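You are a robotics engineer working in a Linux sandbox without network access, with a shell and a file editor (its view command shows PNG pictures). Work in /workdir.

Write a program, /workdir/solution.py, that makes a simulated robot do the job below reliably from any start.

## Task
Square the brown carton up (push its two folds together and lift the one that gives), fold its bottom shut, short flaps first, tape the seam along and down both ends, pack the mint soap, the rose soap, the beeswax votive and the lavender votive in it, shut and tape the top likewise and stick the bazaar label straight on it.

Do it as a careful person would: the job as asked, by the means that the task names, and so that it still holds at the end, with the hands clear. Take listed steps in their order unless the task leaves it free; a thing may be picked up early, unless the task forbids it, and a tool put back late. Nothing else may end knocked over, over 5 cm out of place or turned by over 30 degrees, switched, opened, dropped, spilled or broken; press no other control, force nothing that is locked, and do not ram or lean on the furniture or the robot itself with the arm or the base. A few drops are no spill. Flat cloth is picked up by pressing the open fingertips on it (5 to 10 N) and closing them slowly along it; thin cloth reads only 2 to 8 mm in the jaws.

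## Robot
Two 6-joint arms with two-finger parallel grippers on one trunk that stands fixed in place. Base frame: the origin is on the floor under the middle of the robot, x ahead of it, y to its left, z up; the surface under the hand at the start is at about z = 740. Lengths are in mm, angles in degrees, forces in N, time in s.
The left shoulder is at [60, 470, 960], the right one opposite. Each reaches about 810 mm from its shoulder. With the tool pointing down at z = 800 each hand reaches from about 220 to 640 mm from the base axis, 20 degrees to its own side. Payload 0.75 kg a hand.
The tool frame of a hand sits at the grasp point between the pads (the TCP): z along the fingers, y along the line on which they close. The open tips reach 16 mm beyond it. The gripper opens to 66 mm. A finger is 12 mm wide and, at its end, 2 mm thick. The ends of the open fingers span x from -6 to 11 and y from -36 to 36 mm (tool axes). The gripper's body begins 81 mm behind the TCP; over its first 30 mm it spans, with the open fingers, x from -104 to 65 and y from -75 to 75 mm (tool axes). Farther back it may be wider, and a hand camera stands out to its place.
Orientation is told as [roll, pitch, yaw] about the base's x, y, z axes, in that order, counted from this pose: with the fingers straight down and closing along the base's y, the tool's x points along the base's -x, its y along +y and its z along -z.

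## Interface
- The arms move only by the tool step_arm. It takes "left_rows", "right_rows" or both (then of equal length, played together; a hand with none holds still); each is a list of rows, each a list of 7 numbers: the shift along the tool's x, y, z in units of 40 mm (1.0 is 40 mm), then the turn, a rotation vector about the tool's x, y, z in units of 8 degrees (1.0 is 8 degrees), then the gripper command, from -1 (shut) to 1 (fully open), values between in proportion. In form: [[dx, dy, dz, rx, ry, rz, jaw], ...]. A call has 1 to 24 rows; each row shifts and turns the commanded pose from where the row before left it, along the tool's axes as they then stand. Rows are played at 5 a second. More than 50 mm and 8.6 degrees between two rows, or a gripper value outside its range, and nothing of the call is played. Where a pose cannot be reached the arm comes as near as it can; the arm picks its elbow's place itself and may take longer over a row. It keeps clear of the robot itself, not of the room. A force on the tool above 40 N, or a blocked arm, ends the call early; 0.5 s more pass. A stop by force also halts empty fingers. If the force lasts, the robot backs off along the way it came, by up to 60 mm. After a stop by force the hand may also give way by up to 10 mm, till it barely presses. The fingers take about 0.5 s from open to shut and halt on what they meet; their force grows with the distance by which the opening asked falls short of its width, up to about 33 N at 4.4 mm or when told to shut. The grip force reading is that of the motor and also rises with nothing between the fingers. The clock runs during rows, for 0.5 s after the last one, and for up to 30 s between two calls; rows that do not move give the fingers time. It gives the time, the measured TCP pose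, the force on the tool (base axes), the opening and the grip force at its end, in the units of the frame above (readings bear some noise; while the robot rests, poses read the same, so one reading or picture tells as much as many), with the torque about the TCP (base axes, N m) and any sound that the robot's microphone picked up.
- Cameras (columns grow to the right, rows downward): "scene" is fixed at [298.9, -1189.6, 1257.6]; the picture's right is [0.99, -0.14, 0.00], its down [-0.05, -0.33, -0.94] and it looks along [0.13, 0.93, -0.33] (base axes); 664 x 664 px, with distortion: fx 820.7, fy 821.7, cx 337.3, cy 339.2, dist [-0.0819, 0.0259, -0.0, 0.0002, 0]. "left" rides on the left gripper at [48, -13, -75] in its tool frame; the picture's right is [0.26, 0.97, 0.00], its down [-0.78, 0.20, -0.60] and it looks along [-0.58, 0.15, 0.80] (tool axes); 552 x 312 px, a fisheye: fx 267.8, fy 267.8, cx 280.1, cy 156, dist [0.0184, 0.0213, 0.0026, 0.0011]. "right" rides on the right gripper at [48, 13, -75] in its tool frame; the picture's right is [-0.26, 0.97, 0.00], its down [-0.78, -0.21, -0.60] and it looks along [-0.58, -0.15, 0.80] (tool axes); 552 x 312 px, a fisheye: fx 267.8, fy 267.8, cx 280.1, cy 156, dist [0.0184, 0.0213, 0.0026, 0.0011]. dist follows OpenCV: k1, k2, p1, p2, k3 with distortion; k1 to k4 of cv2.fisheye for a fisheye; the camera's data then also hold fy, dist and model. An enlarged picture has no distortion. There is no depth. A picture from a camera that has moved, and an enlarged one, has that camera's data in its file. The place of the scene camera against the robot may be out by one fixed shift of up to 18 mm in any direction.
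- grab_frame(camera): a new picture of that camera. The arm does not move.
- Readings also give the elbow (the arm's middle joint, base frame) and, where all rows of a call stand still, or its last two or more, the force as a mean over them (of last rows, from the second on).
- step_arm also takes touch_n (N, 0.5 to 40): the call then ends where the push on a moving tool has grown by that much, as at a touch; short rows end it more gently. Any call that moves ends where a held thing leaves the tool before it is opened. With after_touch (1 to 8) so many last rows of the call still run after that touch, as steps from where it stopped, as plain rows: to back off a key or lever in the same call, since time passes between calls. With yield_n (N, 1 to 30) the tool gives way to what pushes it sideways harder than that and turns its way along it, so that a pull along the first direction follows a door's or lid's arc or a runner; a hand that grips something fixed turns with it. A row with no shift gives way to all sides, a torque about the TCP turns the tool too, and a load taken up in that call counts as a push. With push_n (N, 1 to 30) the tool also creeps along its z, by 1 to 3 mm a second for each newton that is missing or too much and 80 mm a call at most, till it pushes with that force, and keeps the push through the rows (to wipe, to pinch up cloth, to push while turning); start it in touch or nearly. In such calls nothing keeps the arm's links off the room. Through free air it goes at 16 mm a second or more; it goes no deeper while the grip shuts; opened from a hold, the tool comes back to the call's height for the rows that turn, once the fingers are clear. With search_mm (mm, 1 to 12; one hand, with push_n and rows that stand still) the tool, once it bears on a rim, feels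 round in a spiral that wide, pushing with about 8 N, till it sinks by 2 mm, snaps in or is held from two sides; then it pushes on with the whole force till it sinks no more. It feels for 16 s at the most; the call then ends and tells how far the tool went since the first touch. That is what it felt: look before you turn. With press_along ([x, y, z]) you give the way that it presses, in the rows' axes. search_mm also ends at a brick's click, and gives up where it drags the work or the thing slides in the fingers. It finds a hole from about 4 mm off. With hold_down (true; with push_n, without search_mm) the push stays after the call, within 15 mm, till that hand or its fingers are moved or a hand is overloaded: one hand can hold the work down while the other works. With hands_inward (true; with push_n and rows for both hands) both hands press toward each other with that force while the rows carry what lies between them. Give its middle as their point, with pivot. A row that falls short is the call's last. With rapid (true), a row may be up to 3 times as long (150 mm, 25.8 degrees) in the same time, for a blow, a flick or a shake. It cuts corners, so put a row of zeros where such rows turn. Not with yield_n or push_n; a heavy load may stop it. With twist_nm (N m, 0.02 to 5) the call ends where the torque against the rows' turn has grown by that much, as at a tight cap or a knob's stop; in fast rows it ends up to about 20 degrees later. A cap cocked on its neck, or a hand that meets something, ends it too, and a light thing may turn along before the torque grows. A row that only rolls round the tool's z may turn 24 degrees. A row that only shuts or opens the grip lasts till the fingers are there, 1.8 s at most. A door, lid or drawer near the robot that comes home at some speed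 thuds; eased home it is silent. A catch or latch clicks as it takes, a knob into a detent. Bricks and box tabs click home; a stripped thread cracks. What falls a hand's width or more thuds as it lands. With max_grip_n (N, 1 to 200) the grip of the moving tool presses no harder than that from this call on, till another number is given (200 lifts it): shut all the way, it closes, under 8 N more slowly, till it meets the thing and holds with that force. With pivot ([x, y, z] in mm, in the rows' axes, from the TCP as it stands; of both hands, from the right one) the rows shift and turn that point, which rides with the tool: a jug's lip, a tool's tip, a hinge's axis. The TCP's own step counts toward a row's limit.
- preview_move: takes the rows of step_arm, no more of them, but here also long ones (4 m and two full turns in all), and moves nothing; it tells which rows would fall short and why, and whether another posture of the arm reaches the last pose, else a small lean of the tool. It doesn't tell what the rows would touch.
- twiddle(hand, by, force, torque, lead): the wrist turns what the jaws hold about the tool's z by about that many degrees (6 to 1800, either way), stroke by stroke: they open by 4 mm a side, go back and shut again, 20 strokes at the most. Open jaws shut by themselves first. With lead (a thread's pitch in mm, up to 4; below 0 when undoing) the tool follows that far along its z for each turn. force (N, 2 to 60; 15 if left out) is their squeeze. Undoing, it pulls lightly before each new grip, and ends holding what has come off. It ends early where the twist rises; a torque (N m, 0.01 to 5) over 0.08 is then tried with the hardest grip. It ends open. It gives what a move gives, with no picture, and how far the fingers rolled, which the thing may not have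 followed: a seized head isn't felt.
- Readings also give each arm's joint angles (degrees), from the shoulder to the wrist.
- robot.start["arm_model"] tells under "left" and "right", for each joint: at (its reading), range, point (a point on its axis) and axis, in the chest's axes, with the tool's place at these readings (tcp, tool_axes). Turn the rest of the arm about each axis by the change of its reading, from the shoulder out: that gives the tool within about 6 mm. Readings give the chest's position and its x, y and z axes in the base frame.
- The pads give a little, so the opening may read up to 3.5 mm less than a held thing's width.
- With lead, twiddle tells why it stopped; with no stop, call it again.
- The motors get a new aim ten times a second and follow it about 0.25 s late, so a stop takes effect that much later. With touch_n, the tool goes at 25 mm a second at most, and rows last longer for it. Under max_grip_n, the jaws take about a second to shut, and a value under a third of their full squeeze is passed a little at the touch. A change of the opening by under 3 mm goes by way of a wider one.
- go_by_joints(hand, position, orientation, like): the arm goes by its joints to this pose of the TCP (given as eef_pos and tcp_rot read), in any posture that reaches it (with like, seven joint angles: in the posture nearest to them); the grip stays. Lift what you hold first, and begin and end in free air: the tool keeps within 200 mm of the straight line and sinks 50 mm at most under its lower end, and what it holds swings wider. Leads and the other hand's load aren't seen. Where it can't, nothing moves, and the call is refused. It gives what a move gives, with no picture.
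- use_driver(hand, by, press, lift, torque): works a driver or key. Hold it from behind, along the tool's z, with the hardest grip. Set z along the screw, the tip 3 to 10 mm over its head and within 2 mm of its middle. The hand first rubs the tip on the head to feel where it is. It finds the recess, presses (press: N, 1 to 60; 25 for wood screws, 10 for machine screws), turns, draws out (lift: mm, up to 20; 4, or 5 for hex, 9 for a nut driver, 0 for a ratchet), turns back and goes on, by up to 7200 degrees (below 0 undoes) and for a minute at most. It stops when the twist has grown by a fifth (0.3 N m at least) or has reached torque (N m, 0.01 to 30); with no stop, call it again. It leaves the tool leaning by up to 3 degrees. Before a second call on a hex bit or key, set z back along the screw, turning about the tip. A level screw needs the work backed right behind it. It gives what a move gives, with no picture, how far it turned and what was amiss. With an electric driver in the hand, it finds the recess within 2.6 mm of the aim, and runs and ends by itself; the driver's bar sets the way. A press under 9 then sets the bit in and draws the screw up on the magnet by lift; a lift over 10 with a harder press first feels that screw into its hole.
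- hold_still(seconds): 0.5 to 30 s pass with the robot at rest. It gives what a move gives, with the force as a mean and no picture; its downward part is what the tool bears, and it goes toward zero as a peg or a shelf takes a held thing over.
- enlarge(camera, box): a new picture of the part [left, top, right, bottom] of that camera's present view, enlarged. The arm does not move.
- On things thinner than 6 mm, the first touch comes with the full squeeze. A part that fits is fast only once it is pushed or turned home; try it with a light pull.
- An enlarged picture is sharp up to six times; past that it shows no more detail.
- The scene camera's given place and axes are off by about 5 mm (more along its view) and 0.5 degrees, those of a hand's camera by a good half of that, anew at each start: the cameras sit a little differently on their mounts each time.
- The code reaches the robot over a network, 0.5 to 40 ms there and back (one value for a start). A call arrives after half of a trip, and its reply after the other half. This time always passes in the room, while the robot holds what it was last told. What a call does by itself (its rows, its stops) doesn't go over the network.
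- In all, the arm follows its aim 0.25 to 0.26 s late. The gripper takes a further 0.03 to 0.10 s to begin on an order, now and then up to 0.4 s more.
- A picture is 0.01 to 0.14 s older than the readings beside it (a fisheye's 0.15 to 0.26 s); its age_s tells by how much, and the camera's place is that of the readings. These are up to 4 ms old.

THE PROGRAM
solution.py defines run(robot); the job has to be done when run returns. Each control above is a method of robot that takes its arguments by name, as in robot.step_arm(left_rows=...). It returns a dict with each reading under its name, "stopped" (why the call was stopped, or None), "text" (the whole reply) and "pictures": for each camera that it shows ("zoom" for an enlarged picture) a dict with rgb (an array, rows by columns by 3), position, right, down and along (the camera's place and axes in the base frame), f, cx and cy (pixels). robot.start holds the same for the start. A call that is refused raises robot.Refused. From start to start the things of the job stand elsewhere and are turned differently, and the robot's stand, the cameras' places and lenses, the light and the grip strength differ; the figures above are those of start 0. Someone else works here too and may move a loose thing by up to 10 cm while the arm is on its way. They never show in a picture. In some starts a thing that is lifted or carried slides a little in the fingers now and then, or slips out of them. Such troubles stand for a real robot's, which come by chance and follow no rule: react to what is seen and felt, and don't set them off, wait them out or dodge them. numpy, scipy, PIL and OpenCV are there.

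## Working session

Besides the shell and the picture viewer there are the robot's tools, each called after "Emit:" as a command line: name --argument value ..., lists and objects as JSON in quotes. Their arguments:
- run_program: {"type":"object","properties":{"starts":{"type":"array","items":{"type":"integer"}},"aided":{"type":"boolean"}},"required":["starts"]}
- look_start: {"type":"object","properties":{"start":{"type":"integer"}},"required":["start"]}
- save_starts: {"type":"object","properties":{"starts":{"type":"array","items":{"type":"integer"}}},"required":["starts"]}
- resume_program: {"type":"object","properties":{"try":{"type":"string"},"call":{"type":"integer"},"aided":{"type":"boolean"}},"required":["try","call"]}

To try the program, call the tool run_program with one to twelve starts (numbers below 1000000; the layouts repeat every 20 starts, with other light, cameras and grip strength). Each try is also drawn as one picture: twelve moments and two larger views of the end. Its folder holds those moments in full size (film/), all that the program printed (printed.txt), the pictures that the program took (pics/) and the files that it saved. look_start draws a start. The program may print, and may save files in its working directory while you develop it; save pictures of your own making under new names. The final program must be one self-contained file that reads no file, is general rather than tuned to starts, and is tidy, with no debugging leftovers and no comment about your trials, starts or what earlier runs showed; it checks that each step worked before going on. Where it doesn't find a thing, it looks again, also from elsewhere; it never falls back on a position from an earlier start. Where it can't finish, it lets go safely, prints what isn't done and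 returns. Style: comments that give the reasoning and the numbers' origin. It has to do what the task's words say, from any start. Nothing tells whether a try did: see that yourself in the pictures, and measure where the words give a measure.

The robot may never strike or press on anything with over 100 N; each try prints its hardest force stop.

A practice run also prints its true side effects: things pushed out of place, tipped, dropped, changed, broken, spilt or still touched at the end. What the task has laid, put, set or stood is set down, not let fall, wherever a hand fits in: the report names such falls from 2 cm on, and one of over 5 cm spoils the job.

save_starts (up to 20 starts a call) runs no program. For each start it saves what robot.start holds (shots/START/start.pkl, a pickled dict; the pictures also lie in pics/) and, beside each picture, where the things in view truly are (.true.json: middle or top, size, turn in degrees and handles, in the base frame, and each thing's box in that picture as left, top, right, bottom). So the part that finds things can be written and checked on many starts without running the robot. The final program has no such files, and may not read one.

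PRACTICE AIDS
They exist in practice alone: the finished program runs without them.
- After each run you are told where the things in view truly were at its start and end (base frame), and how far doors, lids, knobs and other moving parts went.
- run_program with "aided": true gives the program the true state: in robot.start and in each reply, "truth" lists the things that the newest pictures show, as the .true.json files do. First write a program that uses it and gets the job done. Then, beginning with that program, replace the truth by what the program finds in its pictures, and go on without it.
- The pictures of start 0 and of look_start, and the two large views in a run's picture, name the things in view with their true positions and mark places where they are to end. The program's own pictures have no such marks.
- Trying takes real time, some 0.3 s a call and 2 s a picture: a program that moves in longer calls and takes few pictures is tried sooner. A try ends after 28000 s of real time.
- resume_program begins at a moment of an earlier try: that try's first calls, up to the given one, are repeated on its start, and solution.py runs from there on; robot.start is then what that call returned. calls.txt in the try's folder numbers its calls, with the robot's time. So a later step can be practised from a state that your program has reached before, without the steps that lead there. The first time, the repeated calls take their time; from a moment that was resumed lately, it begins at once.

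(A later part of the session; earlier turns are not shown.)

```bash
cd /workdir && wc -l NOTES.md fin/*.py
```

```text
    56 NOTES.md
   160 fin/01kin.py
    98 fin/02room.py
   267 fin/03see.py
   299 fin/04arm.py
   162 fin/05things.py
   176 fin/06find.py
   170 fin/07goods.py
   269 fin/08open.py
   220 fin/09flaps.py
   194 fin/10tape.py
    67 fin/11pack.py
    81 fin/12label.py
    76 fin/13job.py
  2295 total
```

```bash
cd /workdir && cat fin/09*.py
```

```text
# ---------------------------------------------------------------- folding the flaps

# A fingertip's path as (inward, up) from the crease of a flap that is half over, with a lean that clears the crease.
PRESSING = [(62, 50, 74), (62, 34, 66), (60, 18, 58), (58, 4, 52)]
# Two fingertips press the bent long flaps down along their arcs: (above the seam, opening, force).
SHUTTING = [(100, OPEN, 0), (52, OPEN, 0), (32, OPEN, 6), (18, 52, 13), (6, 42, 20), (2, 40, 26)]
END_LOOKS = ("right", SEAM, 55), ("right", 90, 40), ("right", 40, 30)


def gathering(c, k, along, R, inward):
    """A fingertip's way to push a long flap that leans outward in by so much, and back; that takes under 3 N."""
    outside = 52 * sind(c.folds[k]) / cosd(c.folds[k])
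    marks = (outside - 35, 100, 0), (outside - 30, 52, 0), (outside - 4, 52, 0), (inward, 50, 3), (inward, 50, 3), (-25, 55, 0), (-35, 105, 0)
    return [tip_row(c.by_hinge(k, far, up, along), R, SHUT, -c.out(k) * force) for far, up, force in marks]


def pointing(az, direction, roll):
    """Tool axes that are rolled about the level line at az, and then swung to point along direction."""
    axis = np.cross(heading(az), direction)
    return from_rotvec(axis / max(norm(axis), 1e-9) * math.degrees(math.asin(min(1, norm(axis))))) @ aim(az, 90, roll)


def clamping(hand, swing, centre, yaw, roll, lean, gap=0.0, force=10.0):
    """A shut fingertip on the middle of an end wall, pressing toward the other hand; unless level, it is swung aside."""
    az = yaw + 180 * (hand == "left")
    R = pointing(az, aim(az - swing * (lean < 90), lean)[:, 2], roll)
    return tip_row(centre - heading(az) * (LONG / 2 + BOARD + gap), R, SHUT, heading(az) * force)


class Folder(Opener):
    """Folds the flaps of the standing carton, and shifts it or turns it over."""

    def edge_plan(self, hand, k, last, across=False):
        """A finger's way to lie nearly level on a flap's top edge and drag it to the fold last; an inward one goes on down.

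        The hand comes from outside or from across the carton, at a slant if its reach asks for that.
        """
        c, options = self.carton, []
        first, ahead = min(c.folds[k], 40), c.out(k) * (1 if across else -1)
        force = 10 if k % 2 else 7      # what buckles a flap that wide, and half as much again
        # The finger's lower edge has to slope against the drag, which friction alone does not manage.
        slopes = (16, 9, 2) if last > 0 else (12, 9) if across else (-16, -12)
        for along, yaw, slope, roll in product((0, -15, 15), range(-60, 61, 10), slopes, (0, 180)):
            def mark(tip, lean, push=0):
                return tip_row(tip, aim(azimuth(ahead) + yaw, lean, roll), SHUT, -Z * push)

            def on_edge(fold, lift, push=0):
                # The finger's lower edge begins 6 below its tip, and lies level at a lean of 72.
                beyond = np.interp(fold, (first, max(first, 15) + 0.1, 41), (16, 22, 10)) if last > 0 else 18
                tip = (c.on_flap(k, fold, FLAP, along) + turn(Z, yaw) @ ahead * beyond / cosd(yaw)
                       + Z * (6 + beyond * sind(slope) + lift))
                return mark(tip, 72 + slope * cosd(yaw), push)
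            way = [on_edge(first, 35), on_edge(first, 9)]
            way += [on_edge(fold, 0, force) for fold in np.linspace(first, last, int(abs(last - first) / 10) + 2)]
            if last > 0:
                aside = along + 10 * np.tan(math.radians(yaw))
                down = [(c.by_hinge(k, inward, up, aside), lean) for inward, up, lean in PRESSING]
                way += [mark(*each, force + more) for each, more in zip(down, (0, 0, 2, 4))]
                way += [way[-1], *(mark(*each) for each in down[-2::-1]), mark(down[0][0] + Z * 55, down[0][1])]
            else:
                way += [way[-1], *(on_edge(last * share, 0) for share in (0.8, 0.6)), on_edge(last * 0.6, 65)]
            options.append((way, -abs(along) / 10 - abs(yaw) / 5 - abs(slope - slopes[0]) * (2 if first < -8 else 0.5)))
        return self.choose(hand, options, SHUT, (f"carton flap {k}",), 10)

    def bend(self, hand, *how):
        """Bends a flap by its top edge; it springs half way back.

        Pushed from the side, the light carton would slide or shear; pressed from above, the table holds it.
        """
        arm, plan = self.arms[hand], self.edge_plan(hand, *how)
        if plan is None or plan.worth < -18 or norm((self.carton.p - self.spot)[:2]) > 60:
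            self.carry(False)
            plan = self.edge_plan(hand, *how)
        self.park(*set(SIDE) - {hand})
        way = self.begin(plan, "bend a flap")
        self.move(hand, way[1])
        self.settle(hand)
        off = arm.at[2] - way[2].p[2] if self.feel(hand, -Z, 18, step=2, lag=2) else 0.0
        # The height that was felt holds for as long as the finger lies on the edge.
        rows = [row._replace(p=row.p + Z * off * (row.R @ Z @ way[0].R @ Z > 0.9999)) for row in way[2:]]
        if self.move(hand, *rows, speed=35, may_stop=True):
            self.move(hand, Row(arm.p + Z * 40), way[-1])
        self.park("left")

    def crease_short(self, k):
        """Squeezes a bent short flap against its own wall. It springs back by 45 %, and so comes to lie level."""
        c, options = self.carton, []
        az, first, r = azimuth(c.out(k)), c.folds[k], 43
        marks = [(r * sind(first) - 3, 80, OPEN), (r * sind(first) - 3, r * cosd(first) + 12, OPEN)]
        marks += [(r * sind(fold), r * cosd(fold) + 2, OPEN) for fold in np.linspace(first, 110, 5)]
        marks += [(33, -28, 45), (21, -37, 26), (9, -40, 10)]      # the inner fingertip, and the opening
        for roll, side, along in product((90, -90), (0, -10, 10), (0, -12, 12)):
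            R = aim(az, 0, roll) @ turn(Y, side)
            options.append(([tip_row(c.by_hinge(k, inward - jaw / 2, up, along), R, jaw) for inward, up, jaw in marks],
                            -abs(side) / 10 - abs(along) / 10))
        way = self.begin(self.choose("right", options, OPEN, (f"carton flap {k}", "carton wall")), "crease a short flap")
        self.move("right", *way[1:], STAY, STAY, speed=70)
        self.move("right", *way[-2:-6:-1], Row(way[0].p + Z * 5), speed=70)

    def fold_short_flaps(self):
        for k in (0, 2):
            for _ in range(6):
                fold = self.carton.folds[k]
                if fold > 84:      # any higher, and the long flaps jam on it
                    break
                if fold < 30:
                    if k and self.carton.yaw % 360 > SEAM + 6:      # the right wrist could not follow
                        self.centre()
                    self.bend("right" if k else "left", k, 40)
                    self.see_carton({k: 45}, {k: 20}, {})
                else:
                    self.crease_short(k)
                    self.see_carton({k: 92}, {k: 68}, {k: 150}, {k: 92, 2 - k: 92}, {})
            if self.carton.folds[k] <= 84:
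                raise Trouble("a short flap does not stay down")

    def gather(self):
        """Both hands push the spread long flaps upright against each other."""
        for inward in (16, 26, 34):
            c, pairs = self.carton, []
            if min(c.folds[[1, 3]]) > -9:
                return
            self.park(*SIDE)
            for along in (20, 40):
                options = [(gathering(c, 1, -along, aim(c.yaw - 90 + yaw, lean, roll), inward), -abs(yaw) / 5 - abs(lean - 60) / 2)
                           for yaw, lean, roll in product((0, -15, 15, 30), (52, 60, 68), (0, 180))]
                right = self.choose("right", options, SHUT, ("carton",))
                options = [(gathering(c, 3, along, aim(c.yaw + 90 + yaw, lean, roll), inward), -yaw / 3 - abs(lean - 60) / 2 - along / 10)
                           for yaw, lean, roll in product(range(25, 70, 10), (52, 60, 68), (0, 180))]
                left = self.choose("left", options, SHUT, ("carton",))
                pairs += [(left, right)] * bool(left and right)
            self.in_step(pairs, "push the long flaps upright")
            self.park("left")
            self.see_carton({1: 5, 3: 5}, {1: 15, 3: -15}, {1: -15, 3: 15})

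    def bend_long_flaps(self):
        """Bends both long flaps till they stay so far over that two fingertips can press them down together."""
        self.gather()
        for k, hand in ((3, "left"), (1, "right")):
            for _ in range(3):
                if self.carton.folds[k] < 40:
                    self.bend(hand, k, 40)
                    self.see_carton({k: 46}, {k: 20}, {})

    def in_step(self, pairs, what):
        """Plays the best pair of the two hands' plans."""
        plans = max(pairs, key=lambda pair: pair[0].worth + pair[1].worth, default=[None])
        self.together({hand: self.begin(plan, what)[1:] for hand, plan in zip(SIDE, plans)}, speed=35)

    def shut_long_flaps(self):
        """Shuts both long flaps; the left hand stays to hold them down, with a fingertip on either side of the seam."""
        for _ in range(3):
            self.bend_long_flaps()
            if min(self.carton.folds[[1, 3]]) > 33:
                self.centre()
                c = self.carton
                options = [([tip_row(c.top + c.out(0) * 50 + Z * up, aim(c.yaw + 180 - yaw, lean, roll), jaw, -Z * force)
                             for up, jaw, force in SHUTTING], -abs(yaw - 10) / 3 - abs(lean - 55) / 3 + roll / 90)
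                           for yaw, lean, roll in product((0, 10, 20), (45, 55, 65), (0, 180))]
                way = self.begin(self.choose("left", options, OPEN, ("carton",), other=self.other("left")), "shut the long flaps")
                self.move("left", *way[1:], STAY, speed=30)
                if min(self.see_carton({1: 90, 3: 90}, {1: 90, 3: 55}, {1: 55, 3: 90}, looks=END_LOOKS).folds[[1, 3]]) > 78:
                    return
                self.let_up("left")
                self.park("left")
                self.see_carton({1: 46, 3: 46})
        raise Trouble("the long flaps could not be shut")

    def let_up(self, *hands):
        for hand in hands:
            if self.arms[hand].push.any():
                self.move(hand, Row(push=NIL), Row(self.arms[hand].p + Z * 70), speed=80)

    def clamp_plans(self, ways, what):
        """Both hands' plans, the best pair of those that ways(hand, sense, swing, roll) gives for either sense."""
        # The right wrist cannot point along the seam, and the left one has to keep off the robot's stand.
        swings = {"left": (0, 15, 30), "right": (33,)}
        pairs = [[self.choose(hand, [(ways(hand, sense, swing, roll), -swing / 2)
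                                     for swing, roll in product(swings[hand], range(-180, 180, 30))], SHUT, ("carton",), 30)
                  for hand in SIDE] for sense in (1, -1)]
        pairs = [pair for pair in pairs if all(pair)]
        if not pairs:
            raise Trouble(f"no way is found to {what}")
        self.park(*SIDE)
        return {plan.hand: self.begin(plan, what) for plan in max(pairs, key=lambda pair: min(plan.worth for plan in pair))}

    def carry(self, over):
        """Takes the carton between two fingertips and slides it to the spot; with over, turns it over on the way."""
        c = self.carton
        grasp = level(c.p, c.p[2] - 34 if over else c.p[2] + 5)      # by its centre of mass
        goal = level(self.spot, TABLE_Z + c.top[2] - grasp[2] + 1 if over else grasp[2])

        def way(hand, sense, swing, roll):
            lean, end = 72 if hand == "left" else 60, roll + 180 * sense * SIDE[hand] * over
            marks = [(grasp + Z * 60, c.yaw, roll, lean, 35, 0), (grasp, c.yaw, roll, lean, 25, 0),
                     (grasp, c.yaw, roll, lean, 0, 0), (grasp, c.yaw, roll, lean, 0, 10 if over else 6)]
            if over:      # in the air, the tips point at each other and roll as one
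                marks += [(grasp + Z * 50, c.yaw, roll, lean)] + [(vec(415, -170, 945), 95, each, 90) for each in np.linspace(roll, end, 7)]
                marks += [(goal + Z * 50, SEAM, end, lean)]
            marks += [(goal, SEAM, end, lean, 0, 10 if over else 6), (goal, SEAM, end, lean, 0, 0),
                      (goal, SEAM, end, lean, 25, 0), (goal + Z * 80, SEAM, end, lean, 35, 0)]
            return [clamping(hand, swing, *mark) for mark in marks]

        ways = self.clamp_plans(way, "turn the carton over" if over else "shift the carton")
        self.together({hand: each[1:] for hand, each in ways.items()})
        folds = np.roll(c.folds, 4) if over else c.folds
        self.note_carton(Carton.standing(*goal[:2], SEAM, 180 - c.skew if over else c.skew, *folds))
        self.park("left")
        self.see_carton(*[{}, dict(enumerate(c.folds))][:1 + over])

    def centre(self):
        """Brings the carton back to where the gun reaches both of its ends."""
        for _ in range(4):
            off = self.carton.p - self.spot
            if abs(off[0]) < 16 and abs(off[1]) < 22 and abs(wrap(self.carton.yaw - SEAM)) < 6:
                return
            self.carry(False)
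        raise Trouble("the carton could not be brought to its spot")
```

```bash
cd /workdir && cat fin/11*.py fin/13*.py fin/05*.py; cat all.py
```

```text
# ---------------------------------------------------------------- packing

FLOOR = 2 * BOARD      # the carton's floor over the table
FLARE = -18.0          # the gripper's bracket needs the long flaps to lean out by this much
# Places (along, across) from the carton's middle. They leave a finger's room between the goods,
# and keep them clear of the short flaps as those are creased.
SLOTS = {"mint soap": (35, 30), "rose soap": (-35, -30), "beeswax votive": (-25, 43), "lavender votive": (25, -43)}


class Packer(Taper):
    """Turns the carton upright and fills it."""

    def spread(self):
        """Bends the long flaps outward."""
        for k in (1, 3):
            for _ in range(3):
                if self.carton.folds[k] > FLARE:
                    self.bend("right", k, -56, k == 3)
                    self.see_carton({k: -25}, {k: -10})
        if max(self.carton.folds[[1, 3]]) > FLARE + 6:
            raise Trouble("the long flaps do not stay spread")
        self.centre()

    def packing_plan(self, name, grip):
        """The right hand's way into the carton, pointing across it and a little toward the nearest corner."""
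        c, (along, across), options = self.carton, SLOTS[name], []
        spot = c.p + c.out(0) * along + c.out(3) * across
        for yaw in (6, 12, 18, 26) if is_soap(name) else (5, 15, 25, 35):
            place = vec(*spot[:2], c.yaw - 90 * np.sign(across) + yaw * np.sign(along * across) - grip.turn)
            options.append(([holding(name, place, grip, 180), holding(name, place, grip, FLOOR)], -yaw / 10, place))
        load, self.right.load = self.right.load, NO_LOAD      # the good itself is meant to come close
        plan = self.choose("right", [option[:2] for option in options], 57, ("table",))
        self.right.load = load
        return plan, plan and next(place for way, _, place in options if way is plan.way)

    def over_carton(self, place):
        return self.carton is not None and self.carton.folds[5] > 45 and norm((place - self.carton.p)[:2]) < LONG * 0.7

    def see_packed(self, name, place):
        """Tells whether a good shows in the carton near that place."""
        for toward in (None, self.carton.yaw, self.carton.yaw - 90):
            view = self.look("right") if toward is None else self.look_at("right", level(place, TABLE_Z), 330, toward, 12)
            found = fit(lambda x: seen_parts([view], {**self.places, name: np.r_[x, FLOOR]}, [name], self.carton.boxes()),
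                        place, (15, 15, 15), (16, 10, 6, 4, 3))
            if sound(found):
                self.note(name, np.r_[found.x, FLOOR])
                return True
        return False

    def pack(self, name):
        round_carton = [block(self.carton.p, self.carton.yaw, (LONG + 30, WIDE + 70, 1))]
        for _ in range(7):
            if len(self.places[name]) > 3:      # it stands on the carton's floor
                self.see_carton()
                return
            plan, grip = self.grip_plan("right", name, PACKING_LEANS)
            if plan is None:
                self.clear_away(name, round_carton, True)
            elif self.take(name, plan, grip):
                plan, place = self.packing_plan(name, grip)
                self.put(name, plan)
                self.note(name, place)
                if not self.see_packed(name, place):
                    self.find(name)
        raise Trouble(f"the {name} could not be packed")


# ---------------------------------------------------------------- the job

class Job(Labeller):
    def steps(self):
        """The job's steps in their order. Each begins from what is seen, and so may be begun again."""
        return [("look the table over", self.survey),
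                ("square the carton", self.square),
                ("stand it on end", self.stand_up),
                ("fold the bottom's short flaps", self.fold_short_flaps),
                ("shut and tape the bottom", self.seal),
                ("turn the carton over", self.turn_over),
                ("spread the top's long flaps", self.spread),
                *((f"pack the {name}", lambda name=name: self.pack(name)) for name in SLOTS),
                ("fold the top's short flaps", self.fold_short_flaps),
                ("shut and tape the top", self.seal),
                ("stick the label on", self.stick_label),
                ("draw the hands back", lambda: self.park(*SIDE))]

    def turn_over(self):
        for _ in range(3):
            if self.carton.folds[5] > 45:
                self.taped = False
                return
            self.centre()
            self.carry(True)
        raise Trouble("the carton is not turned over")

    def let_go(self):
        """Lifts the hands off what they touch, sets down what they hold, and draws them back."""
        for hand, arm in reversed(self.arms.items()):      # the gun's tape tears while the left hand still presses
            if not self.parked(hand):
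                arm.restart(*arm.neutral())
                self.move(hand, Row(arm.p + Z * np.clip(TABLE_Z + 330 - arm.p[2], 0, 110)), may_stop=True)
        if self.held:
            self.put_aside()
        elif self.gun_place is not None and "tape gun" not in self.places:
            self.put_gun()
        self.park(*SIDE)

    def look_again(self):
        """Finds the carton and the loose things as a mishap has left them."""
        if self.carton and self.carton.stands:
            self.see_carton({}, {1: 46, 3: 46})
        for name, place in list(self.places.items()):
            if len(place) == 3 and "unknown" not in self.room and not (name in GOODS and self.over_carton(place) and self.see_packed(name, place)):
                self.find(name)

    def attempt(self, step):
        """Does a step, and after a mishap begins it again, twice at the most."""
        for again in (True, True, False):
            try:
                return step()
            except Trouble:
                if not again:
                    raise
                self.let_go()
                self.look_again()


def run(robot):
    job = Job(robot)
    steps = job.steps()
    try:
        while steps:
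            job.attempt(steps[0][1])
            steps.pop(0)
    except Trouble as trouble:
        print(f"Stopped, because {trouble}. Not done: {'; '.join(what for what, _ in steps)}.")
        try:
            job.let_go()
        except Trouble as trouble:
            print(f"The hands stay where they are, because {trouble}.")
    else:
        print("The carton is packed, taped and labelled.")


# ---------------------------------------------------------------- the things, as measured in pictures

LONG, WIDE, FLAP, BOARD = 220.0, 150.0, 75.0, 3.4      # the carton's inside, its flaps' length, its board
HINGES = 47.3, 50.7      # from the middle of a wall to the creases of a short and of a long flap


class Carton:
    """The carton as a tube with x along its long walls and z toward the end that is being worked.

    Sides 0 and 2 face +x and -x and have the short flaps. skew is the angle between the walls;
    folds are the angles of that end's flaps, inward from straight, and then those of the far end's.
    """

    def __init__(self, p, R, skew=90.0, folds=(0,) * 8):
        self.p, self.R, self.skew, self.folds = p, R, skew, vec(*folds)

    @classmethod
    def lying(cls, x, y, yaw, skew):
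        """On a long wall, whose left crease is at x, y, with the bottom flaps toward the robot."""
        u = heading(yaw)
        middle = vec(x, y, TABLE_Z + BOARD) + u * LONG / 2 + (u * cosd(skew) + Z * sind(skew)) * WIDE / 2
        return cls(middle, np.column_stack([u, Z, np.cross(u, Z)]), skew)

    @classmethod
    def standing(cls, x, y, yaw, skew, *folds):
        """On the edges of its far flaps while those are open, else on its shut bottom."""
        rise = BOARD / 2 if folds[5] > 45 else FLAP * cosd(folds[5])
        return cls(vec(x, y, TABLE_Z + rise + HINGES[1]), turn(Z, yaw), skew, folds)

    @property
    def yaw(self):
        return azimuth(self.R[:, 0])

    @property
    def stands(self):
        return self.R[2, 2] > 0.9

    def out(self, k):
        return self.R @ heading(90 * k + (0 if k % 2 else self.skew - 90))

    def wall(self, k):
        to_wall = heading(self.skew) * WIDE if k % 2 else X * LONG
        return self.p + self.R @ to_wall / 2 * (1 if k < 2 else -1) + self.out(k) * BOARD / 2

    def hinge(self, k):
        return self.wall(k) + self.R[:, 2] * HINGES[k % 2]

    def by_hinge(self, k, inward, up, along=0.0):
        """A point by a standing carton's crease; along is counterclockwise, seen from above."""
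        return self.hinge(k) - self.out(k) * inward + Z * up + np.cross(Z, self.out(k)) * along

    def on_flap(self, k, fold, r, along=0.0):
        return self.by_hinge(k, r * sind(fold), r * cosd(fold), along)

    @property
    def top(self):
        """The middle of the seam, once the flaps are shut."""
        return self.p + Z * (HINGES[1] + BOARD / 2)

    def sides(self):
        """Each side's wall, its flap at the worked end and its far flap."""
        sides = []
        for k in range(4):
            R = np.column_stack([self.out(k), np.cross(self.R[:, 2], self.out(k)), self.R[:, 2]])
            width = LONG if k % 2 else WIDE
            sides.append([Box(self.wall(k), R, vec(BOARD / 2, width / 2 + 1, HINGES[k % 2]))])
            for end, fold in ((1, self.folds[k]), (-1, self.folds[k + 4])):
                axes = R @ turn(Y, -end * fold)
                middle = self.wall(k) + (R[:, 2] * HINGES[k % 2] + axes[:, 2] * FLAP / 2) * end
                sides[-1].append(Box(middle, axes, vec(BOARD, width - 3, FLAP) / 2))
        return sides

    def boxes(self):
        return [box for side in self.sides() for box in side]


# A loose thing: its coloured parts, the boxes that it fills, and the turn after which it looks the same.
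Kind = namedtuple("Kind", "parts solid period")


def soap(colour):
    """70 long, 46 wide and 26 high, with a paper band round its middle."""
    ends = [block((0, y, 753), 0, (44, 20, 25)) for y in (-24.5, 24.5)]
    return Kind([(colour, ends, [block((0, 0, 753), 0, (47, 28, 27))])], [block((0, 0, 753), 0, (46, 70, 26))], 180)


def votive(colour):
    """48 across and 36 high, with a paper band below its top 10."""
    top, band = block((0, 0, 771), 0, (48, 48, 10), True), block((0, 0, 753), 0, (48, 48, 25), True)
    return Kind([(colour, [top], [band])], [block((0, 0, 758), 0, (48, 48, 36), True)], 0)


def tape_gun():
    """On its side; x runs along the handle to the roller."""
    handle, roll = block((-90.7, -17.3, 769), 0, (125.5, 22, 34)), block((36, 9, 768), 0, (107, 107, 50), True)
    nose = block((105, -35, 769), 0, (97, 55, 58))
    return Kind([("red", [handle], [roll, block((-15, -17, 760), 0, (30, 40, 50))]), ("tape", [roll], [handle, nose])],
                [handle, block((36, 9, 769), 0, (110, 110, 58), True), nose], 360)


def feeder():
    """x runs along the label, which stands out over the feeder's near edge."""
    label, case = block((0, 0, 815), 0, (114, 76, 0.6)), block((26, 0, 777), 0, (118, 120, 74))
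    return Kind([("white", [label], []), ("black", [case], [label])], [label, case], 360)


FLAT = Carton.lying(-185, 0, 0, 2.0).boxes()      # the folded board keeps its walls 2 degrees apart
GOODS = {"beeswax votive": votive("yellow"), "lavender votive": votive("violet"),
         "mint soap": soap("green"), "rose soap": soap("pink")}
KINDS = {"flat carton": Kind([("card", FLAT, [])], FLAT, 180), "tape gun": tape_gun(), "label": feeder(), **GOODS}


def at_place(boxes, place):
    """Boxes given about the origin, moved to a place: x, y, yaw and, unless it is on the table, a rise."""
    return moved(boxes, level(place, sum(place[3:])), turn(Z, place[2]))


def seen_parts(views, places, names, walls=()):
    """The named things' coloured parts in each view, with whatever may hide them, as fit takes them."""
    solids = {name: at_place(KINDS[name].solid, place) for name, place in places.items() if name != "flat carton"}
    parts = [(colour, at_place(boxes, places[name]), at_place(screens, places[name]) + list(walls)
              + [box for other in solids if other != name for box in solids[other]])
             for name in names for colour, boxes, screens in KINDS[name].parts]
    return [(view, *part) for view in views for part in parts]


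def seek(views, name, near=None):
    """(score, place) of a thing by the maps of the table; yaws are told as they lie ahead of the robot."""
    kind = KINDS[name]
    first = -180 if name == "flat carton" else -90      # the carton's x points to the robot's right
    score, *place = search(views, kind.parts, range(first, first + max(kind.period, 1), 10), near)
    return score, vec(*place)


# How far an arm's joints, shoulder, camera and camera tilt may well be off.
ERROR_SPREAD = [1.5, 0.7, 0.7, 3, 2, 3] + [4] * 3 + [2.5] * 3 + [0.4] * 3


def calibrate(views, places, errors, reaches):
    """Both arms' errors and the things' places, such that all views agree."""
    def unpack(x):
        return (dict(zip(places, x[30:].reshape(-1, 3))),
                dict(zip(SIDE, map(Errors.of, x[:30].reshape(2, -1)))))

    def model(x):
        places, errors = unpack(x)
        return seen_parts([view.corrected(errors[view.hand]) for view in views], places, places)

    found = fit(model, np.r_[np.zeros(30), *places.values()], ERROR_SPREAD * 2 + [25, 25, 12] * len(places), reaches,
                np.r_[*errors["left"], *errors["right"], *places.values()])
    return *unpack(found.x), found.share


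def table_edges(views):
    """The x of the table's near edge and the y of its left one: where its grey sets in most steeply."""
    match, seen = chart(views, "table", TABLE_Z)
    xs, ys = CELLS[:, 0, 0], CELLS[0, :, 1]
    rise = cv2.blur(np.diff(match, axis=0) * seen[1:] * seen[:-1], (1, 3))[:, np.abs(ys + 220) < 350].mean(1)
    fall = cv2.blur(-np.diff(match, axis=1) * seen[:, 1:] * seen[:, :-1], (3, 1))[np.abs(xs - 500) < 150].mean(0)
    return xs[np.argmax(rise * (xs[1:] < 400))] + CELL / 2, ys[np.argmax(fall * (ys[1:] > 50))] + CELL / 2
@guarded
def run(b):
    steps=b.steps(); first=getattr(b,'done',0)
    for i,(what,step) in list(enumerate(steps))[first:]:
        def logged():
            try: step()
            except Trouble as e: log(f'[{b.n}] trouble in',what,':',e); raise
        b.stage=what; b.attempt(logged); b.done=i+1; b.__dict__.pop('gun_fit',None)
        if i in (3,6,11,12): b.tell(what)
        if i in (4,10,12,13): b.snap(what[-6:].replace(' ',''),b.carton.p+Z*20,200)
        b.save(str(i))
traced('lay_strip',lambda s,a,r:r)
traced('press_wall',lambda s,a,r:r)
for _n in ('bend','crease_short','carry','push_open','lay_strip','take_label','take'):
    def _w(name):
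        f=getattr(Dev,name)
        def g(s,*a,**k):
            s.count=getattr(s,'count',{}); key=(s.stage,name,a[:2] if name=='bend' else a[:1] if name=='take' else 0); s.count[key]=s.count.get(key,0)+1
            if s.count[key]>dict(carry=5,lay_strip=2,crease_short=5).get(name,3): raise KeyboardInterrupt(name)
            log(f'  [{s.n}]',name,*[x for x in a if isinstance(x,(str,int,bool))]); return f(s,*a,**k)
        setattr(Dev,name,g)
    _w(_n)
_roll=Dev.roll
def _r(s,*m,**k):
    h=len(s.heard); w=_roll(s,*m,**k); s.tr=getattr(s,'tr',[])+[(s.n,m[-1],w.round(),s.right.opening,s.heard[h:].strip())]; pickle.dump(s.tr,open('tape.pkl','wb')); return w
Dev.roll=_r
_go=Dev.go
def _g(s,h,row,*a,**k):
    n=s.n; _go(s,h,row,*a,**k); s.goes=getattr(s,'goes',[])+[(s.n,s.n-n,h,s.arms[h].at-row.p,len(s.arms[h].load))]; pickle.dump(s.goes,open('goes.pkl','wb'))
Dev.go=_g
```

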